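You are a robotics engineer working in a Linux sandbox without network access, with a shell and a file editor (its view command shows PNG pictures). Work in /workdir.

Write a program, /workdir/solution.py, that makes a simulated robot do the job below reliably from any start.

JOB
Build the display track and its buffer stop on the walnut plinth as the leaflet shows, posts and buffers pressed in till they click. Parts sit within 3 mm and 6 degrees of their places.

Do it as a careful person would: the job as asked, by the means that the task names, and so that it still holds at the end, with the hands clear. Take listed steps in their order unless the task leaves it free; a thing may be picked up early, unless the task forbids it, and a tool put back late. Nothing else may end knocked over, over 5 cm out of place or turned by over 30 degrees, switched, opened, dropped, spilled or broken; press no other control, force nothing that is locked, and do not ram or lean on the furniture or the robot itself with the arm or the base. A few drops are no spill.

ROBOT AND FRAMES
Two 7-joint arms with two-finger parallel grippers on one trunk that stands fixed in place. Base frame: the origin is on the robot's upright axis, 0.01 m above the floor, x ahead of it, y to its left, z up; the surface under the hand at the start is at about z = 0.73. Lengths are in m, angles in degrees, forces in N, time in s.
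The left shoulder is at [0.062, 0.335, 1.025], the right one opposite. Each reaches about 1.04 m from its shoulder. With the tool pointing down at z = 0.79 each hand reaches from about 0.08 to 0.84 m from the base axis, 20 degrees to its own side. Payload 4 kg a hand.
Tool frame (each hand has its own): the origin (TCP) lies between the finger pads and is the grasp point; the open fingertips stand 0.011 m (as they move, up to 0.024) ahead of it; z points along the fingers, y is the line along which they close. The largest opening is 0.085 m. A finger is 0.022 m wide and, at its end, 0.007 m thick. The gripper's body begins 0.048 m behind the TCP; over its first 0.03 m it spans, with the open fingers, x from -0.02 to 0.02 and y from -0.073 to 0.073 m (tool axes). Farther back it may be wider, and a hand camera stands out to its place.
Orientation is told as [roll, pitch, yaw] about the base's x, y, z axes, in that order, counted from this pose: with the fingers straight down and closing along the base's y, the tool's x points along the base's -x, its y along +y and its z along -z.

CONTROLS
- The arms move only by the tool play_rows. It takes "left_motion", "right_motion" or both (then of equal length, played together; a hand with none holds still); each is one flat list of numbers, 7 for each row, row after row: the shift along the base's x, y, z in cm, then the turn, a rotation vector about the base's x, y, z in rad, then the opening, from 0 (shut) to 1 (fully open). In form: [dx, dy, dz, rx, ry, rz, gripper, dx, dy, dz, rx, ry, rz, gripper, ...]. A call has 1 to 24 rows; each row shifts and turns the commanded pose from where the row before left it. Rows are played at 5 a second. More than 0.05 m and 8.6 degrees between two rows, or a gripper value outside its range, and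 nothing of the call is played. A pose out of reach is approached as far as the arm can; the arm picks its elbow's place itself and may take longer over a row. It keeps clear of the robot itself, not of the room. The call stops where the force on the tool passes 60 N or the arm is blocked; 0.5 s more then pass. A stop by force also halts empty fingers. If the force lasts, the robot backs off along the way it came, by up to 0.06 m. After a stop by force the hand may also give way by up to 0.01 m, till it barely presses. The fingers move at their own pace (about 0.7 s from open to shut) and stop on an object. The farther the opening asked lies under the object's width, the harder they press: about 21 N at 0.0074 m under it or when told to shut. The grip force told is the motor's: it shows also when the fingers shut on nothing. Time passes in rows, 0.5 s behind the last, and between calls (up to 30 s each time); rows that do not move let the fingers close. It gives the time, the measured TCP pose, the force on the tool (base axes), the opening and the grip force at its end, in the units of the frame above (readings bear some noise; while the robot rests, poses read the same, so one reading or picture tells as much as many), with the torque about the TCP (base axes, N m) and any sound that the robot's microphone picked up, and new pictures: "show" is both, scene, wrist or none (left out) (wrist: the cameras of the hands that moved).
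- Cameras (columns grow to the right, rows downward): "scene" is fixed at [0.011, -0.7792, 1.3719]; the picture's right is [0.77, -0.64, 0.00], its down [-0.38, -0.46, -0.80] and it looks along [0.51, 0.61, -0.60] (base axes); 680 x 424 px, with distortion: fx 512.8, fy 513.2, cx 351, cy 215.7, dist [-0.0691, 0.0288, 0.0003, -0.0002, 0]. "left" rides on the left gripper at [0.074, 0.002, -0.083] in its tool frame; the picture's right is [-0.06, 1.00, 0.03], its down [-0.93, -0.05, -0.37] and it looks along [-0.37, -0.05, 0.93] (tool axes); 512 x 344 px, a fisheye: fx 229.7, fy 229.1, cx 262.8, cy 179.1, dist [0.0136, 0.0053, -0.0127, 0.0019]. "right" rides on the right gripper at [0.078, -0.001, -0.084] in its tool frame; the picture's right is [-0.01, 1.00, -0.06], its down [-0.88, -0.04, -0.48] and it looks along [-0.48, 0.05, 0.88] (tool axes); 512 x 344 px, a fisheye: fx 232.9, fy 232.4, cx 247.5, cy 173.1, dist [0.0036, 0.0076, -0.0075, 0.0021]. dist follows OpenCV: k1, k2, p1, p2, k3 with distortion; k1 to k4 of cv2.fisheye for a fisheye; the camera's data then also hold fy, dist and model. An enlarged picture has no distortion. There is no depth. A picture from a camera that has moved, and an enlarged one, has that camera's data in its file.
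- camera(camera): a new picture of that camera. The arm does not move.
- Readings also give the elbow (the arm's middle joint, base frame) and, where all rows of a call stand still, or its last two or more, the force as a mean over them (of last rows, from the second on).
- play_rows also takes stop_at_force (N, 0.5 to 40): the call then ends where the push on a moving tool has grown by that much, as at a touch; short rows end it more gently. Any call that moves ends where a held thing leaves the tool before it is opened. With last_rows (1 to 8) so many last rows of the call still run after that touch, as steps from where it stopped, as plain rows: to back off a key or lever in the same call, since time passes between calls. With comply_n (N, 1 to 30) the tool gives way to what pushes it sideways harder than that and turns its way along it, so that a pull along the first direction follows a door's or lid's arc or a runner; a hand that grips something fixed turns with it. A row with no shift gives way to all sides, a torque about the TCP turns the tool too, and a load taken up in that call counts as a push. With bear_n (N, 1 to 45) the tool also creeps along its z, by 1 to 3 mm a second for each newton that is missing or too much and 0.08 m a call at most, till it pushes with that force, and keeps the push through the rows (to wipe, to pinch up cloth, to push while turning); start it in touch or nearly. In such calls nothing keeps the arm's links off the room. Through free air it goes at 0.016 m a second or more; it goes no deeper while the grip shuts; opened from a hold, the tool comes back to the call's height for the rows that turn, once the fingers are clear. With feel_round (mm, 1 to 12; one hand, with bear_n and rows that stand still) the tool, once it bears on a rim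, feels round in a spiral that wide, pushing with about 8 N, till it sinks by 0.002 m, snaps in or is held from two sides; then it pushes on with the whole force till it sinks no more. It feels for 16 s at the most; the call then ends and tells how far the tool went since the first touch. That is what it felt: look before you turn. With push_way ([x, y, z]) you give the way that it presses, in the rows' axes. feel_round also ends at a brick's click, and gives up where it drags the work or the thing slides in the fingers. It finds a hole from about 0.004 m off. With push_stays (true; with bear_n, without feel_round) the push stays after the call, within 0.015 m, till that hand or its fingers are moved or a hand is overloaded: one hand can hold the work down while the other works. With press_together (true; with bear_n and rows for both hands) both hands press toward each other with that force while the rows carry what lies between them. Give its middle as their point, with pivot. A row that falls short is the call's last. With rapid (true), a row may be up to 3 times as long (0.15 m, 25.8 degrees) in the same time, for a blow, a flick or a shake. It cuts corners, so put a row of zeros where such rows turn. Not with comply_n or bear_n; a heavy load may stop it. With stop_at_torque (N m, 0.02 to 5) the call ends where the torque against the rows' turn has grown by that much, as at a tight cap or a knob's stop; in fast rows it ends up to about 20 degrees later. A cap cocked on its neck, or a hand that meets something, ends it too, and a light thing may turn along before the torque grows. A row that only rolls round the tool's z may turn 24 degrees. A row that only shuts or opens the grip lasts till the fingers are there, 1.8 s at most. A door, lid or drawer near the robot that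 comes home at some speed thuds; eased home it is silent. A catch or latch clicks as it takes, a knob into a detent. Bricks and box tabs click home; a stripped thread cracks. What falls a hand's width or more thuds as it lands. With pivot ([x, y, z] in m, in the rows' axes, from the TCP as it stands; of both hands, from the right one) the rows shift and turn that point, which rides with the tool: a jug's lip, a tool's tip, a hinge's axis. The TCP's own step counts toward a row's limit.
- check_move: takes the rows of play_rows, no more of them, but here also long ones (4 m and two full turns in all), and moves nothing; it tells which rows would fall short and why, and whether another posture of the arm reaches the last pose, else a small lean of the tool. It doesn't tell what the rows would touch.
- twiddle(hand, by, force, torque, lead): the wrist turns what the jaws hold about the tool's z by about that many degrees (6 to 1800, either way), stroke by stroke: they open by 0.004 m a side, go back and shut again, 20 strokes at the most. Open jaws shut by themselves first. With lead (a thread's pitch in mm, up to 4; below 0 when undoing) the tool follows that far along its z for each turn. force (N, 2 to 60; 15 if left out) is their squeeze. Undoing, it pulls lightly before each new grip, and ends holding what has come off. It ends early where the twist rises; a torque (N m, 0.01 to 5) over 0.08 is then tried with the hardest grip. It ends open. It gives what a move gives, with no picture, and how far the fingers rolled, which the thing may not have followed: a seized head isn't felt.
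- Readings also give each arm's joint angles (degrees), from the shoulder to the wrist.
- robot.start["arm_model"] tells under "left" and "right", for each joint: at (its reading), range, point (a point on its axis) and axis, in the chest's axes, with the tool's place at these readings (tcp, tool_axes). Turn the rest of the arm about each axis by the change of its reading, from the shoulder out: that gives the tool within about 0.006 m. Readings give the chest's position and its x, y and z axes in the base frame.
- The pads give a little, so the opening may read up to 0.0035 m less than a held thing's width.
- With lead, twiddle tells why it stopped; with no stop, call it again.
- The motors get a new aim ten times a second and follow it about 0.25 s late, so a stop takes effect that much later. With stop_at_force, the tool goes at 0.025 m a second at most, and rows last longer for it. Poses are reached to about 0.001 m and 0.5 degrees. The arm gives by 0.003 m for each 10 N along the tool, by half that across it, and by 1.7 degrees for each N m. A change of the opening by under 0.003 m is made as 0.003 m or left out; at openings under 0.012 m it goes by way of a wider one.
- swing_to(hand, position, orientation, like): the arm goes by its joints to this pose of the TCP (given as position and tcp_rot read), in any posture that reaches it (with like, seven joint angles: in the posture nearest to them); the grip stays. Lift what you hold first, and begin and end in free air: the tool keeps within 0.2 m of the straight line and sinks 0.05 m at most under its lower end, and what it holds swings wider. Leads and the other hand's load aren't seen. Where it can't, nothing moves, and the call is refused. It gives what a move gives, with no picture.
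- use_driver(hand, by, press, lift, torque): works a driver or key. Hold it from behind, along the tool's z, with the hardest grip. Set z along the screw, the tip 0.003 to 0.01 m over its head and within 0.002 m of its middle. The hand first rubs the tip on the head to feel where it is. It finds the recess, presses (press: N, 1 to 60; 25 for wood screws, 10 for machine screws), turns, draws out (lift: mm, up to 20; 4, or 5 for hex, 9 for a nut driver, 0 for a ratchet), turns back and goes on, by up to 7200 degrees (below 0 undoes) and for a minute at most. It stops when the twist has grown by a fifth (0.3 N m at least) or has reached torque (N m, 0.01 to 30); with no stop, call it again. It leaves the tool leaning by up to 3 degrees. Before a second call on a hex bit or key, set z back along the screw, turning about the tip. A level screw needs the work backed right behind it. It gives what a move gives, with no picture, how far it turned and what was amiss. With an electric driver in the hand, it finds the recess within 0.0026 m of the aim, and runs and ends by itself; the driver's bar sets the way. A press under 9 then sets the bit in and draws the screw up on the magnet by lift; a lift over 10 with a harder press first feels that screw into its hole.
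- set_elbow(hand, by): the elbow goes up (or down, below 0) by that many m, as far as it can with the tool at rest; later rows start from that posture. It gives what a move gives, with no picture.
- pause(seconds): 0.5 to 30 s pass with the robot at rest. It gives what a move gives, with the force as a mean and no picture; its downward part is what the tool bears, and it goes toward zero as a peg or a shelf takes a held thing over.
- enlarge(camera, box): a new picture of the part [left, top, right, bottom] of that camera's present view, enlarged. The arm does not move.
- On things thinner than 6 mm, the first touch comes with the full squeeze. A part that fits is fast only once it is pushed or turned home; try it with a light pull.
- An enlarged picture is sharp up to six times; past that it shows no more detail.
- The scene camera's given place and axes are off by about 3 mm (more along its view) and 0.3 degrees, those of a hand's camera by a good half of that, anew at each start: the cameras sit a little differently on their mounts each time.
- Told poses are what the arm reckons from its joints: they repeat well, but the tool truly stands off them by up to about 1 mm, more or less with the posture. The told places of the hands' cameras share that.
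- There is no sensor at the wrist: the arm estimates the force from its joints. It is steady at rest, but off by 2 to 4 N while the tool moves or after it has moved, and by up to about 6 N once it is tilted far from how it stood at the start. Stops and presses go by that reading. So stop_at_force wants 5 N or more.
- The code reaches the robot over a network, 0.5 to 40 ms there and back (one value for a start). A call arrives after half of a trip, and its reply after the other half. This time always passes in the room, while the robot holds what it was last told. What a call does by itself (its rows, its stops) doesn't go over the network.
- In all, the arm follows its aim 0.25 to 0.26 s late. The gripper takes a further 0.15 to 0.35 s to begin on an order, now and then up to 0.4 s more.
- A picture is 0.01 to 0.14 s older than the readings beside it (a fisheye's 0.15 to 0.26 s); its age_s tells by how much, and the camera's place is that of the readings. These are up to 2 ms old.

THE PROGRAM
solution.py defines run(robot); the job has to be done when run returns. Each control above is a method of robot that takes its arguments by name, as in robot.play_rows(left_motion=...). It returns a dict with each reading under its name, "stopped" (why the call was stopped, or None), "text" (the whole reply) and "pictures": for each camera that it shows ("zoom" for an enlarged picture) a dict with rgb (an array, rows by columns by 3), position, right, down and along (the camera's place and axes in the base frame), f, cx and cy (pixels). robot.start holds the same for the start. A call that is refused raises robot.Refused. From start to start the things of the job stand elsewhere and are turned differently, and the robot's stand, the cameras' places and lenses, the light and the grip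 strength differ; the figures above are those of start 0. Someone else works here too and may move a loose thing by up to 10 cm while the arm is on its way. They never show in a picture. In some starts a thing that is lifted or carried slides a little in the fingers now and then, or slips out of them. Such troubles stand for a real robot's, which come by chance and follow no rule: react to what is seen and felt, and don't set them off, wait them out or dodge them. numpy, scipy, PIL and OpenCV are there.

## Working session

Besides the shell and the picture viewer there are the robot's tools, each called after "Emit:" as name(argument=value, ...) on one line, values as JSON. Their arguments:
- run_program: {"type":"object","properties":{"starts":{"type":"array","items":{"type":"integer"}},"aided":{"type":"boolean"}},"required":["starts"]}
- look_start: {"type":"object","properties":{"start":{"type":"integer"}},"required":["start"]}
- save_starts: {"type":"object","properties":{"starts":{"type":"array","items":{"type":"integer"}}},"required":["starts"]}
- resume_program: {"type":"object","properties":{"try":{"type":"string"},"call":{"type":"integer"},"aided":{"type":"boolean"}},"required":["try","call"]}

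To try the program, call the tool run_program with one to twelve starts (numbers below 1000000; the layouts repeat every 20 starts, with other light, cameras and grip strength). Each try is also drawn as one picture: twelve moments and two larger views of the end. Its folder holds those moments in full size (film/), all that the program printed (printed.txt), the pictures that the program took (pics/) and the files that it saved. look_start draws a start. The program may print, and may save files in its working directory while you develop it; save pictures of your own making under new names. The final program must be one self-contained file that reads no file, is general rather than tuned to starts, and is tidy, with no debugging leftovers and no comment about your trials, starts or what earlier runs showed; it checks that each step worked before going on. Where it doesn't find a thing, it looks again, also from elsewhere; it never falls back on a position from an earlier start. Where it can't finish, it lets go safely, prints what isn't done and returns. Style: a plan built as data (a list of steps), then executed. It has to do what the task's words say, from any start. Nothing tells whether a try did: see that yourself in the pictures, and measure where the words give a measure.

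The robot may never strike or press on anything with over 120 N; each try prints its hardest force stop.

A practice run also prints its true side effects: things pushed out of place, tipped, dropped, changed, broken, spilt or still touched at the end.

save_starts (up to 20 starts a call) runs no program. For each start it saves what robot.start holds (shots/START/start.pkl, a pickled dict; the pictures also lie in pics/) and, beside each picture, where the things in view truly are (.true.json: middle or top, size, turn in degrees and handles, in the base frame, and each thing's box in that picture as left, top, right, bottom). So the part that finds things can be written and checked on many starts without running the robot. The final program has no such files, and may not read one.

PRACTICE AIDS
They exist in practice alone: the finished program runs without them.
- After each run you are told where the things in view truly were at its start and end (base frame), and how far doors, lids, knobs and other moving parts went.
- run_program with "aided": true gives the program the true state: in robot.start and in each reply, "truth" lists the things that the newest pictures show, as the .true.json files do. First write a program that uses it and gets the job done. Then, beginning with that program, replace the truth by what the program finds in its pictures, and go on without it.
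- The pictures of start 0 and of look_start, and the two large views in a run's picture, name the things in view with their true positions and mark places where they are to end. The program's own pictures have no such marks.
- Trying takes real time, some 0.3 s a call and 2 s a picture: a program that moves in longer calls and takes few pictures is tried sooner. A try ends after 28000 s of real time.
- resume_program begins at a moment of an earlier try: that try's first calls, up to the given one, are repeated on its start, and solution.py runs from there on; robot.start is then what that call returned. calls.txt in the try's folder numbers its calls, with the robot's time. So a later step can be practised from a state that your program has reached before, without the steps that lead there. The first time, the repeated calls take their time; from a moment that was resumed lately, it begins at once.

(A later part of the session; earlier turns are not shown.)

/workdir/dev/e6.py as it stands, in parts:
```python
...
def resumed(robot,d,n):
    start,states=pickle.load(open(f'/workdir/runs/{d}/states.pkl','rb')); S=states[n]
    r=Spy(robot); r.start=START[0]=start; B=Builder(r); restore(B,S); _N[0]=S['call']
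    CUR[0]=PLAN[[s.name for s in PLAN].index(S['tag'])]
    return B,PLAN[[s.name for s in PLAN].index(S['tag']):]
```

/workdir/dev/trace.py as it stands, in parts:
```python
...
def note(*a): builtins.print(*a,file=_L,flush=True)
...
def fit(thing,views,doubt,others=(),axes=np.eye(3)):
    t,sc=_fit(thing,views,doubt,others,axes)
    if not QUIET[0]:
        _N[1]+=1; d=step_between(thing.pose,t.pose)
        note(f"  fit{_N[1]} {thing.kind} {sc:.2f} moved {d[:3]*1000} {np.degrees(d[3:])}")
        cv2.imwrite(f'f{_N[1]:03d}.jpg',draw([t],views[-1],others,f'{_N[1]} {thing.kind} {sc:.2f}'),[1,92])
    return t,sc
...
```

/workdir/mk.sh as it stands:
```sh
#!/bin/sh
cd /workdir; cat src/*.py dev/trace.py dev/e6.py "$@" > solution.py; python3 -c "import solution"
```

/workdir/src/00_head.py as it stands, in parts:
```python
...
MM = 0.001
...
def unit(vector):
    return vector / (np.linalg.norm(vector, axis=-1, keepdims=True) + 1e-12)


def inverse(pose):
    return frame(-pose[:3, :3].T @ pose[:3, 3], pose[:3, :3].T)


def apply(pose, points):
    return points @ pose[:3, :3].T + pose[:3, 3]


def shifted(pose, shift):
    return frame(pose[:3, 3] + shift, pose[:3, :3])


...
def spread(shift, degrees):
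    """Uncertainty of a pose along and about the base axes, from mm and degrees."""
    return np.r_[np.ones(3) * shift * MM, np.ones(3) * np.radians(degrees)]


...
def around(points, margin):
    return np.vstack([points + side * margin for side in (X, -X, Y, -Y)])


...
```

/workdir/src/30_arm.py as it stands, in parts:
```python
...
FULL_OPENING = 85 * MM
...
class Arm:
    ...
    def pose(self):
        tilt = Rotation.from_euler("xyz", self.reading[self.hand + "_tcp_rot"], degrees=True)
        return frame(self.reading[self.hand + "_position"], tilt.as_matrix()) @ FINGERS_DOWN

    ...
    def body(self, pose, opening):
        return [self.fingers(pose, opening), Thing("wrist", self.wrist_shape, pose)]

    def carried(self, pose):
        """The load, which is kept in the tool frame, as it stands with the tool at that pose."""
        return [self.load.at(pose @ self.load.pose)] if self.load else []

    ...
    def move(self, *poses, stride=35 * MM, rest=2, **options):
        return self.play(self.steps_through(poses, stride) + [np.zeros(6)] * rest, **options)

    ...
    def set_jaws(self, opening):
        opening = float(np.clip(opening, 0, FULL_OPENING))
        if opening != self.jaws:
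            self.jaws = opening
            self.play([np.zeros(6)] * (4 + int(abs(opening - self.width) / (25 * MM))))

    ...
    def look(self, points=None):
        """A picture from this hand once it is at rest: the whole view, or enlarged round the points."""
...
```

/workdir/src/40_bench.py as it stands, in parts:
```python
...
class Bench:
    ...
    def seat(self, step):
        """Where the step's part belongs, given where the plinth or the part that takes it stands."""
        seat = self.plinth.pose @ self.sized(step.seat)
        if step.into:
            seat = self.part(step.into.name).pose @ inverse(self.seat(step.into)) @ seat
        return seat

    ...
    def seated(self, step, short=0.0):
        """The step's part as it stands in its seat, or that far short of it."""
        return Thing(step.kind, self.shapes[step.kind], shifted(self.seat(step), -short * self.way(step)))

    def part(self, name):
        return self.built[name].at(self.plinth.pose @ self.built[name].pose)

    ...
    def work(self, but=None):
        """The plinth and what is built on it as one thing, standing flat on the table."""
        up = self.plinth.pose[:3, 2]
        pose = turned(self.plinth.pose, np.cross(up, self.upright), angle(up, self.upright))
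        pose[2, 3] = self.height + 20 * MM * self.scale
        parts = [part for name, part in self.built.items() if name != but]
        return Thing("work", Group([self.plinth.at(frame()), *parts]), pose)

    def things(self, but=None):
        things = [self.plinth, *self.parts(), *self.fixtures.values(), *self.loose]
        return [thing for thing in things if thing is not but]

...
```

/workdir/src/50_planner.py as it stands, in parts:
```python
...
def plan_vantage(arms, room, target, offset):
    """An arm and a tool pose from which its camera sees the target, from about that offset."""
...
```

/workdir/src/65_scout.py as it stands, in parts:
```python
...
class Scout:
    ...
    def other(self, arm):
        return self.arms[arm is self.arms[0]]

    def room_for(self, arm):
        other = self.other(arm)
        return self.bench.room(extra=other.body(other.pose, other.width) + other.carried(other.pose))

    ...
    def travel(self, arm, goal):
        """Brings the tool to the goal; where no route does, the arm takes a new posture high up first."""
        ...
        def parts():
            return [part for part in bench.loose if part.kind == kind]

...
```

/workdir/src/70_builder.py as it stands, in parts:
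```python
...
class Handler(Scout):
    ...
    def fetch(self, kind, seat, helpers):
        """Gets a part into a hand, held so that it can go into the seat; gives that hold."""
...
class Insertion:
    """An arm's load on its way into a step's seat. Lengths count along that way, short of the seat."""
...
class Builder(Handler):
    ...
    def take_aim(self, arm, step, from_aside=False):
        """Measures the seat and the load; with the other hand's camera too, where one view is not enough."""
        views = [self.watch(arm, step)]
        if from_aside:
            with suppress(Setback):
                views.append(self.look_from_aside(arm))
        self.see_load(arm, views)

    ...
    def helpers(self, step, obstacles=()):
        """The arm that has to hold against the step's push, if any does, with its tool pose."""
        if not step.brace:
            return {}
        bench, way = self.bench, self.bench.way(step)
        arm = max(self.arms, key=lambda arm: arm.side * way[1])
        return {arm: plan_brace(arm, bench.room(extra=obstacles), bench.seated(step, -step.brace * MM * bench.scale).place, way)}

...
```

View /tmp/m.png

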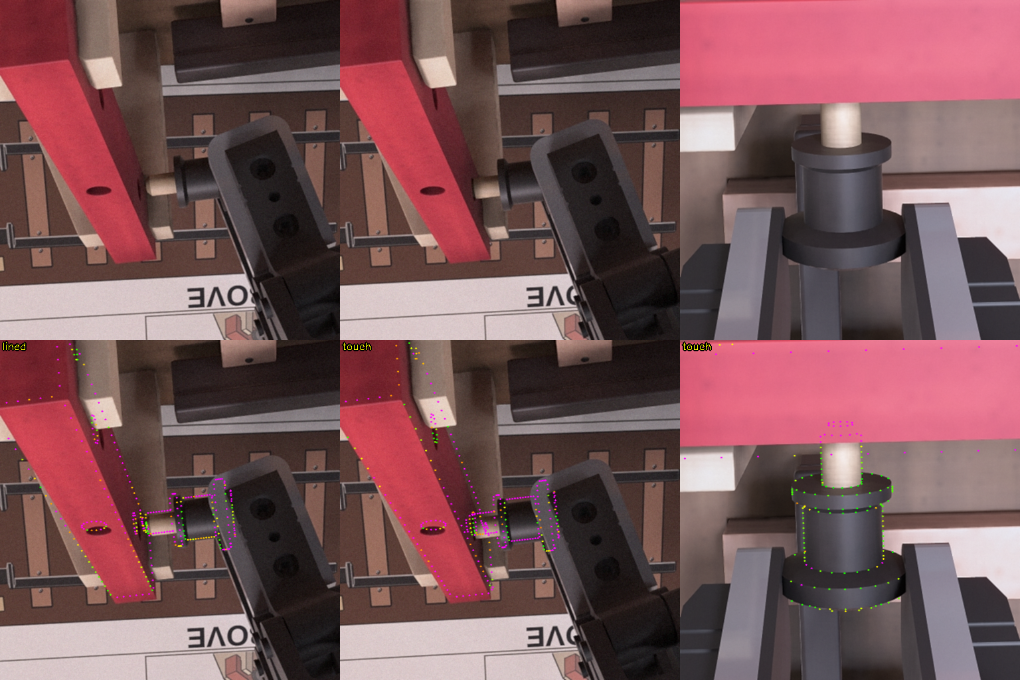

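```bash
cd /workdir && sed -n '/^class Mount/,/^def probe/p' src/20_vision.py | head -90; sed -n '/^def fit/,/^def best_fit/p' src/20_vision.py
```

```text
class Mount:
    """The correction to a hand camera's told pose, in the camera's own frame."""
    offset: np.ndarray = field(default_factory=frame)
    doubt: float = 4 * MM


class View:
    """One picture from a hand camera, with whatever rode on that hand at the time."""

    def __init__(self, picture, mount, riders):
        self.picture, self.mount, self.riders = picture, mount, riders
        axes = np.array([picture["right"], picture["down"], picture["along"]]).T
        self.told = frame(picture["position"], Rotation.from_matrix(axes).as_matrix())
        self.image = picture["rgb"].astype(np.float32)
        self.blurred = lru_cache(maxsize=6)(partial(cv2.GaussianBlur, self.image, (0, 0)))

    @property
    def pose(self):
        return self.told @ self.mount.offset

    @property
    def eye(self):
        return self.pose[:3, 3]

    def project(self, points):
        return lens_project(self.picture, apply(inverse(self.pose), points))

    def frames(self, points, border=3):
        height, width = self.image.shape[:2]
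        pixels = self.project(points)
        ahead = unit(points - self.eye) @ self.pose[:3, 2] > 0.53
        return ahead & np.all((pixels > border) & (pixels < (width - 1 - border, height - 1 - border)), axis=-1)

    def shows(self, points, others=()):
        """Which points lie in the picture with nothing known in front of them."""
        seen = self.frames(points)
        for thing in (*self.riders, *others):
            if seen.any():
                seen[seen] = ~thing.hides(points[seen], self.eye, self.mount.doubt)
        return seen

    def sample(self, points, image=None):
        pixels = self.project(points).astype(np.float32)
        image = self.image if image is None else image
        return cv2.remap(image, pixels, None, cv2.INTER_LINEAR, borderMode=cv2.BORDER_REPLICATE)


def lens_project(lens, points):
    """Pixels of points given in the camera's frame."""
    flat, depth = points[..., :2], points[..., 2:]
    if lens.get("model") == "fisheye":
        off = np.arctan2(np.linalg.norm(flat, axis=-1, keepdims=True), depth)
        flat = unit(flat) * off * (1 + sum(k * off ** (2 * i + 2) for i, k in enumerate(lens["dist"])))
    else:
        flat = flat / np.maximum(depth, 1e-3)
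    return flat * (lens["f"], lens.get("fy", lens["f"])) + (lens["cx"], lens["cy"]) - 0.5


PEAKS = 6


@dataclass
class Probes:
    """Points on a thing's edges, each with the picture's edges found across it and its share in the vote."""
    points: np.ndarray
    normals: np.ndarray
    offsets: np.ndarray
    strengths: np.ndarray
    grain: np.ndarray
    shares: np.ndarray

    @staticmethod
    def joined(sets):
        return Probes(*(np.concatenate(column) for column in zip(*(vars(s).values() for s in sets))))

    def match(self, moved, blur):
        """For probes moved that far along their normals: each one's best edge and how well it is met."""
        misses = (self.offsets - np.float32(moved)[..., None]) / np.float32(np.maximum(blur, self.grain))[:, None]
        weights = self.strengths * np.exp(-0.5 * np.minimum(misses ** 2, 60))
        best = weights.argmax(axis=-1)
        return self.offsets[np.arange(len(self.offsets)), best], np.take_along_axis(weights, best[..., None], -1)[..., 0]


def probe(thing, view, reach, others=()):
def fit(thing, views, doubt, others=(), axes=np.eye(3)):
    """The thing moved onto its edges in the views, and a score from 0 to 1.

    doubt is the uncertainty of its pose, along and about the given axes. The score is made of the
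    share of all edges found, and the share found of those that pin down its loosest motion.
    """
    radius = np.linalg.norm(thing.corners - thing.middle, axis=1).max()
    reach = 2 * np.hypot(doubt[:3].max(), radius * doubt[3:].max())
    basis = np.kron(np.eye(2), axes)

    def refine(thing, moved, spans):
        centre = thing.middle
        probes = Probes.joined([probe(thing, view, spans[0], others) for view in views])
        if len(probes.points) < 20:
            return thing, 0.0
        rates = motion_rates(probes, centre) @ basis
        steps = settle(probes, rates, doubt, spans[0] / 4, 60 if spans[0] == reach else 1, -moved)
        things = [thing.at(stepped(frame(centre), basis @ step) @ frame(-centre) @ thing.pose) for step in steps]
        if spans[1:]:
            return best_fit(refine(thing, moved + step, spans[1:]) for thing, step in zip(things, steps))
        met = probes.match(rates @ steps[0], 0.3 * MM)[1] * probes.shares
        share = met.sum() / probes.shares.sum()
        rates = rates / np.repeat((1, radius), 3)
        weakest = eigvalsh(rates.T * met @ rates + 0.5 * share * np.eye(6), rates.T * probes.shares @ rates + 0.5 * np.eye(6))[0]
        things[0].dbg = share, weakest
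        return things[0], (share + weakest) / 2 - 0.004 * np.sum(((moved + steps[0]) / doubt) ** 2)

    return refine(thing, np.zeros(6), (reach, reach / 3, min(reach / 4, 1.2 * MM)))


def calibrate(plinth, scale, views):
    """Corrects the cameras' mounts from views of the plinth; gives the plinth and the kit's scale."""
    mounts = list(dict.fromkeys(view.mount for view in views))
    doubt = np.r_[spread(20, 5), 0.05, np.tile(spread(4, 0.3), len(mounts))]
    for slack in (spread(5, 1), spread(2.5, 0.5), spread(1, 0.3)):
        normal, right, used = np.diag(doubt ** -2), np.zeros(len(doubt)), []
        for view in views:
            seen, score = fit(plinth, [view], slack)
            note("cal", round(score, 2))
            if score < 0.5:
                continue
            probes = probe(seen, view, 1.2 * MM)
            offsets, weights = probes.match(np.zeros(len(probes.points)), 0.3 * MM)
            expected = apply(plinth.pose @ inverse(seen.pose), probes.points)
            camera = -motion_rates(probes, view.eye) @ np.kron(np.eye(2), view.pose[:3, :3])
            rates = np.column_stack([motion_rates(probes, plinth.place),
                                     np.sum((expected - plinth.place) * probes.normals, axis=1),
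                                     *(camera * (mount is view.mount) for mount in mounts)])
            weighted = rates.T * weights * probes.shares / (1.3 * MM) ** 2
            normal += weighted @ rates
            right += weighted @ (offsets + np.sum((probes.points - expected) * probes.normals, axis=1))
            used.append(view.mount)
        change = np.linalg.solve(normal, right)
        scale *= 1 + change[6]
        plinth = Thing("plinth", plinth_shape(scale), stepped(plinth.pose, change))
        for mount, step in zip(mounts, change[7:].reshape(-1, 6)):
            mount.offset = mount.offset @ stepped(frame(), step)
    if min(used.count(mount) for mount in mounts) < 3:
        raise Setback("the plinth was not seen clearly enough")
    for mount in mounts:
        mount.doubt = 0.7 * MM
    return plinth, scale
```

```bash
cd /workdir && grep "fit" runs/034_start115/trace.txt | tail -8 | cut -c1-100; python3 - <<'E'
import cv2,numpy as np
a=cv2.imread('/workdir/runs/032_start115/f133.jpg')[250:400,200:350]; b=cv2.imread('/workdir/runs/032_start115/f132.jpg')[310:510,120:320]
cv2.imwrite('/tmp/m.png',np.hstack([cv2.resize(a,(450,450),interpolation=cv2.INTER_CUBIC),cv2.resize(b,(450,450),interpolation=cv2.INTER_CUBIC)]))
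E
sed -n '/^def probe/,/^def fit/p' src/20_vision.py
```

```text
  fit3 buffer 0.74 moved [-0.36  0.71  0.29] [-0.    0.02 -0.01]
  fit4 work 0.69 moved [-0.14 -0.73 -0.98] [-0.27  0.23  0.03]
  fit5 beam 0.88 moved [0.25 0.08 0.04] [-0.26  0.03 -0.14]
  fit6 buffer 0.75 moved [-0.1   0.1  -0.22] [0.09 0.01 0.37]
  fit7 work 0.69 moved [ 0.07 -0.14 -0.76] [-0.26  0.17 -0.06]
  fit8 beam 0.91 moved [0.05 0.01 0.06] [-0.    0.08  0.01]
  fit9 work 0.67 moved [ 2.48 -0.98 -0.51] [-0.47 -0.19 -0.3 ]
  fit10 buffer 0.73 moved [ 0.17 -0.39  1.45] [-0.21 -0.03  0.07]
def probe(thing, view, reach, others=()):
    """Looks across each visible edge point of the thing, that far to either side, for edges."""
    eye = apply(inverse(thing.pose), view.eye)
    points, tangents = thing.shape.edges(eye)
    keep = view.frames(apply(thing.pose, points))
    keep[keep] = ~thing.shape.hides(points[keep], eye, -0.12 * MM)
    points, tangents = apply(thing.pose, points[keep]), tangents[keep] @ thing.pose[:3, :3].T
    normals = np.cross(tangents, unit(points - view.eye))
    keep = view.shows(points, others) & (np.linalg.norm(normals, axis=1) > 0.3)
    points, tangents, normals = points[keep], tangents[keep], unit(normals[keep])
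    if not len(points):
        return Probes(points, normals, np.zeros((0, PEAKS)), np.zeros((0, PEAKS)), np.zeros(0), np.zeros(0))
    pixel = np.median(np.linalg.norm(points - view.eye, axis=1)) / view.picture["f"]
    pace = max(0.7 * pixel, reach / 25)
    count = int(max(reach / pace, 4)) + 2
    across = points[:, None] + np.arange(-count, count + 1)[:, None] * pace * normals[:, None]
    image = view.blurred(round(0.5 + 0.4 * pace / pixel, 1))
    shades = np.mean([view.sample(across + k * pace * tangents[:, None], image) for k in (-2, 0, 2)], axis=0)
    shades = 100 * np.log(shades + 50)
    slope = np.linalg.norm(shades[:, 2:] - shades[:, :-2], axis=-1)
    before, here, after = slope[:, :-2], slope[:, 1:-1], slope[:, 2:]
    peaks = np.where((here > before) & (here >= after), here, 0)
    fine = 0.5 * (after - before) / np.maximum(2 * here - before - after, 1e-6)
    where = (np.arange(2 - count, count - 1) + np.clip(fine, -0.5, 0.5)) * pace
    best = np.argsort(-peaks, axis=1)[:, :PEAKS]
    peaks, where = np.take_along_axis(peaks, best, 1), np.take_along_axis(where, best, 1)
    return Probes(points, normals, np.float32(where), peaks ** 2 / (peaks ** 2 + 6.0 ** 2),
                  np.full(len(points), 1.3 * pace), shares(points, tangents, normals, view.eye, 2.5 * pace))


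def shares(points, tangents, normals, eye, width):
    """Edges that fall together in the picture share one vote."""
    near, far = np.nonzero(cdist(unit(points - eye), unit(points - eye)) < 0.02)
    gaps = points[far] - points[near]
    beside = (np.abs(np.sum(gaps * normals[near], axis=1)) < width) & (np.abs(np.sum(normals[far] * normals[near], axis=1)) > 0.95)
    same = beside & (np.linalg.norm(np.cross(gaps, tangents[near]), axis=1) < 0.6 * MM)
    return np.bincount(near, same) / np.bincount(near, beside)


def settle(probes, rates, doubt, blur, tries=1, pull=0.0):
    """Changes of the unknowns that lay the probes on edges: the best one, and up to two rivals.

    rates tells how each unknown moves each probe, doubt how uncertain each unknown is,
    and pull where its expected value lies.
    """
    rates = rates * doubt
    pull = pull / doubt
    guesses = np.random.default_rng(0).uniform(-1.5, 1.5, (tries, len(doubt)))
    guesses[0] = 0
    for width in blur * np.array([1, 1, 0.7, 0.5, 0.35, 0.25, 0.15, 0]):
        offsets, weights = probes.match(guesses @ rates.T, width)
        weights = 0.2 * weights * probes.shares / np.maximum(width, probes.grain) ** 2
        weighted = weights[:, None, :] * rates.T
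        guesses = np.linalg.solve(weighted @ rates + np.eye(len(doubt)),
                                  weighted @ offsets[..., None] + pull[:, None])[..., 0]
    merits = probes.match(guesses @ rates.T, 0)[1] @ probes.shares - 0.5 * ((guesses - pull) ** 2).sum(axis=1)
    kept = []
    for k in np.argsort(-merits):
        distinct = all(np.abs(rates @ (guesses[k] - other)).max() > blur / 2 for other in kept)
        if not kept or len(kept) < 3 and distinct and merits[k] > 0.88 * merits.max():
            kept.append(guesses[k])
    return np.array(kept) * doubt


def motion_rates(probes, centre):
    return np.hstack([probes.normals, np.cross(probes.points - centre, probes.normals)])


def best_fit(options):
    return max(options, key=lambda option: option[1], default=(None, 0))


def best_few(options):
    return sorted(options, key=lambda option: -option[1])[:3]


def fit(thing, views, doubt, others=(), axes=np.eye(3)):
```

View /tmp/m.png

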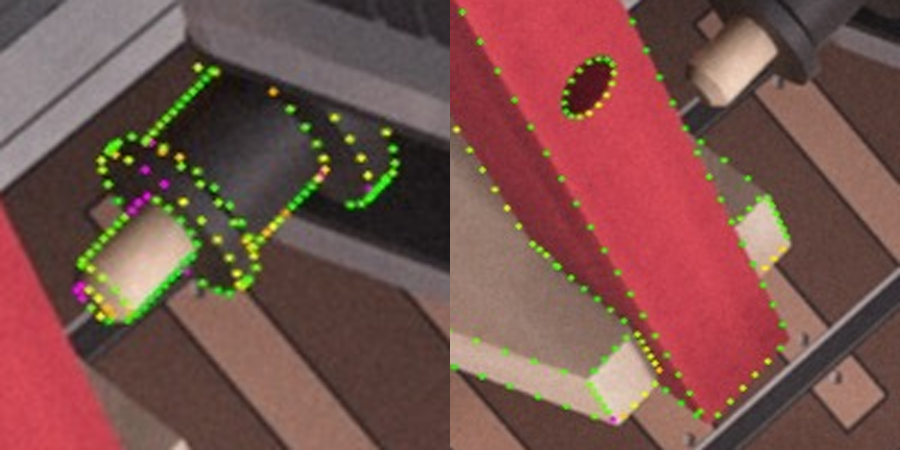

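```bash
cd /workdir && cat > /tmp/x.py <<'E'
def run(robot):
    B,steps=resumed(robot,'032_start115',11); step=steps[0]; b=B.bench
    hold=B.fetch(step.kind,b.seat(step),B.helpers(step)); arm=hold.arm; I=Insertion(b,step,hold); o=B.other(arm)
    B.travel(arm, shifted(I.tool(I.depth + 7 * MM), 18 * MM * Z)); B.take_aim(arm,step)
    arm.move(I.tool(I.depth + 7 * MM), stride=10 * MM); B.take_aim(arm,step)
    P=b.seated(step).place; side=b.plinth.pose[:3,1]; side=side*-np.sign(side[0]); o.set_jaws(FULL_OPENING)
    def truth():
        r=robot.camera(camera=arm.hand)
        note('X truth',[(x['name'][-6:],x['centre']) for x in r['truth'] if x['name'] in('black buffer','red stop beam')][:2],b.part('beam').middle*1000,arm.carried(arm.pose)[0].middle*1000, r.get('left_position'),r.get('chest position'),r.get('chest axes'))
    truth()
    for off in (.23*side+(0,-.08,.15),.23*side-.03*I.way+.09*Z,.2*side+.05*I.way+.09*Z,.2*side-.03*I.way+.15*Z):
        _,tool=plan_vantage([o],B.room_for(o),P,off); B.travel(o,tool); part=arm.carried(arm.pose)[0]
        v=o.look(around(part.corners,45*MM)); v.riders+=arm.body(arm.pose,arm.width); d=unit(P-v.eye); out=[]
        for t,others in ((b.work(),[part]),(b.part('beam'),[part]+b.parts(but='beam')),(part,b.things())):
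            s,sc=fit(t,[v],spread(1.5,.3),others); e=apply(s.pose@inverse(t.pose),P)-P; e-=d*(e@side)/(d@side)
            out.append(f'{t.kind} {sc:.2f} x{e@I.way*1000:.1f} z{e[2]*1000:.1f}')
        note('X',(v.eye-P)*1000,out); truth()
E
./mk.sh /tmp/x.py
```

```text
(no output)
```

Emit:
resume_program(try="032_start115", call=383, aided=true)

```text
start 115: the program ran to its end; ended at 613 s after 55 calls; force stops 0; side effects: tk buffer1 is still touched; picture: runs/035_start115/film.png
truly, at the start (base frame, m): walnut track plinth middle [0.624, -0.014, 0.74], turned -82.0 degrees; oak sleeper middle [0.512, 0.261, 0.738], turned -107.0 degrees; oak sleeper middle [0.541, 0.314, 0.738], turned -74.0 degrees; oak sleeper middle [0.752, 0.383, 0.738], turned -177.0 degrees; oak sleeper middle [0.794, 0.214, 0.738], turned -101.0 degrees; oak sleeper middle [0.51, 0.382, 0.738], turned 144.0 degrees; oak sleeper middle [0.544, -0.4, 0.738], turned -88.0 degrees; black rail middle [0.49, -0.052, 0.745], turned -85.0 degrees; black rail middle [0.524, -0.042, 0.745], turned -85.0 degrees; red stop beam middle [0.662, 0.368, 0.737], turned 98.0 degrees; brass stop lantern middle [0.468, -0.239, 0.748], turned -154.0 degrees; buffer stop post middle [0.57, -0.256, 0.772], turned 100.0 degrees; buffer stop post middle [0.621, -0.247, 0.772], turned 100.0 degrees; black buffer middle [0.754, -0.432, 0.738], turned -34.0 degrees; black buffer middle [0.781, -0.258, 0.738], turned -47.0 degrees; grooved rail holder middle [0.507, -0.044, 0.736], turned -85.0 degrees
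truly, at the end (base frame, m): walnut track plinth middle [0.625, -0.015, 0.74], turned -82.0 degrees; oak sleeper middle [0.606, 0.114, 0.752], turned -82.0 degrees; oak sleeper middle [0.618, 0.032, 0.752], turned 98.0 degrees; oak sleeper middle [0.612, 0.073, 0.752], turned 98.0 degrees; oak sleeper middle [0.635, -0.089, 0.752], turned -82.0 degrees; oak sleeper middle [0.629, -0.049, 0.752], turned -82.0 degrees; oak sleeper middle [0.623, -0.008, 0.752], turned -82.0 degrees; black rail middle [0.588, 0.006, 0.762], turned 98.0 degrees; black rail middle [0.654, 0.016, 0.762], turned 98.0 degrees; red stop beam middle [0.641, -0.129, 0.805], turned -172.0 degrees; brass stop lantern middle [0.468, -0.239, 0.748], turned -154.0 degrees; buffer stop post middle [0.594, -0.146, 0.776], turned -82.0 degrees; buffer stop post middle [0.69, -0.132, 0.776], turned -82.0 degrees; black buffer middle [0.666, -0.1, 0.806], turned -178.0 degrees; black buffer middle [0.781, -0.258, 0.738], turned -47.0 degrees; display track leaflet middle [0.824, -0.023, 0.859], turned -92.0 degrees
```

```bash
cd /workdir && d=$(ls -d runs/*_start115 | tail -1); grep "^X" $d/trace.txt | cut -c1-280
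```

```text
X truth [('p beam', [0.641, -0.129, 0.805]), ('buffer', [0.666, -0.1, 0.806])] [ 641.27 -129.76  805.15] [665.58 -99.46 805.16] None None None
X [-227.01 -113.03  149.87] ['work 0.62 x1.6 z1.2', 'beam 0.64 x1.5 z1.2', 'buffer 0.73 x2.1 z2.6']
X truth [('p beam', [0.641, -0.129, 0.805]), ('buffer', [0.666, -0.1, 0.806])] [ 641.27 -129.76  805.15] [665.58 -99.46 805.16] None None None
X [-231.12   -3.29   91.53] ['work 0.62 x-0.9 z1.0', 'beam 0.74 x-0.6 z1.2', 'buffer 0.64 x-0.4 z2.4']
X truth [('p beam', [0.641, -0.129, 0.805]), ('buffer', [0.666, -0.1, 0.806])] [ 641.27 -129.76  805.15] [665.58 -99.46 805.16] None None None
X [-190.19  -78.36   92.21] ['work 0.63 x0.7 z0.6', 'beam 0.54 x0.6 z0.5', 'buffer 0.68 x1.3 z2.0']
X truth [('p beam', [0.641, -0.129, 0.805]), ('buffer', [0.666, -0.1, 0.805])] [ 641.27 -129.76  805.15] [665.58 -99.46 805.16] None None None
X [-201.34    0.86  151.27] ['work 0.67 x-0.2 z1.9', 'beam 0.79 x0.0 z1.9', 'buffer 0.74 x0.2 z3.2']
X truth [('p beam', [0.641, -0.129, 0.805]), ('buffer', [0.666, -0.1, 0.806])] [ 641.27 -129.76  805.15] [665.58 -99.46 805.16] None None None
```

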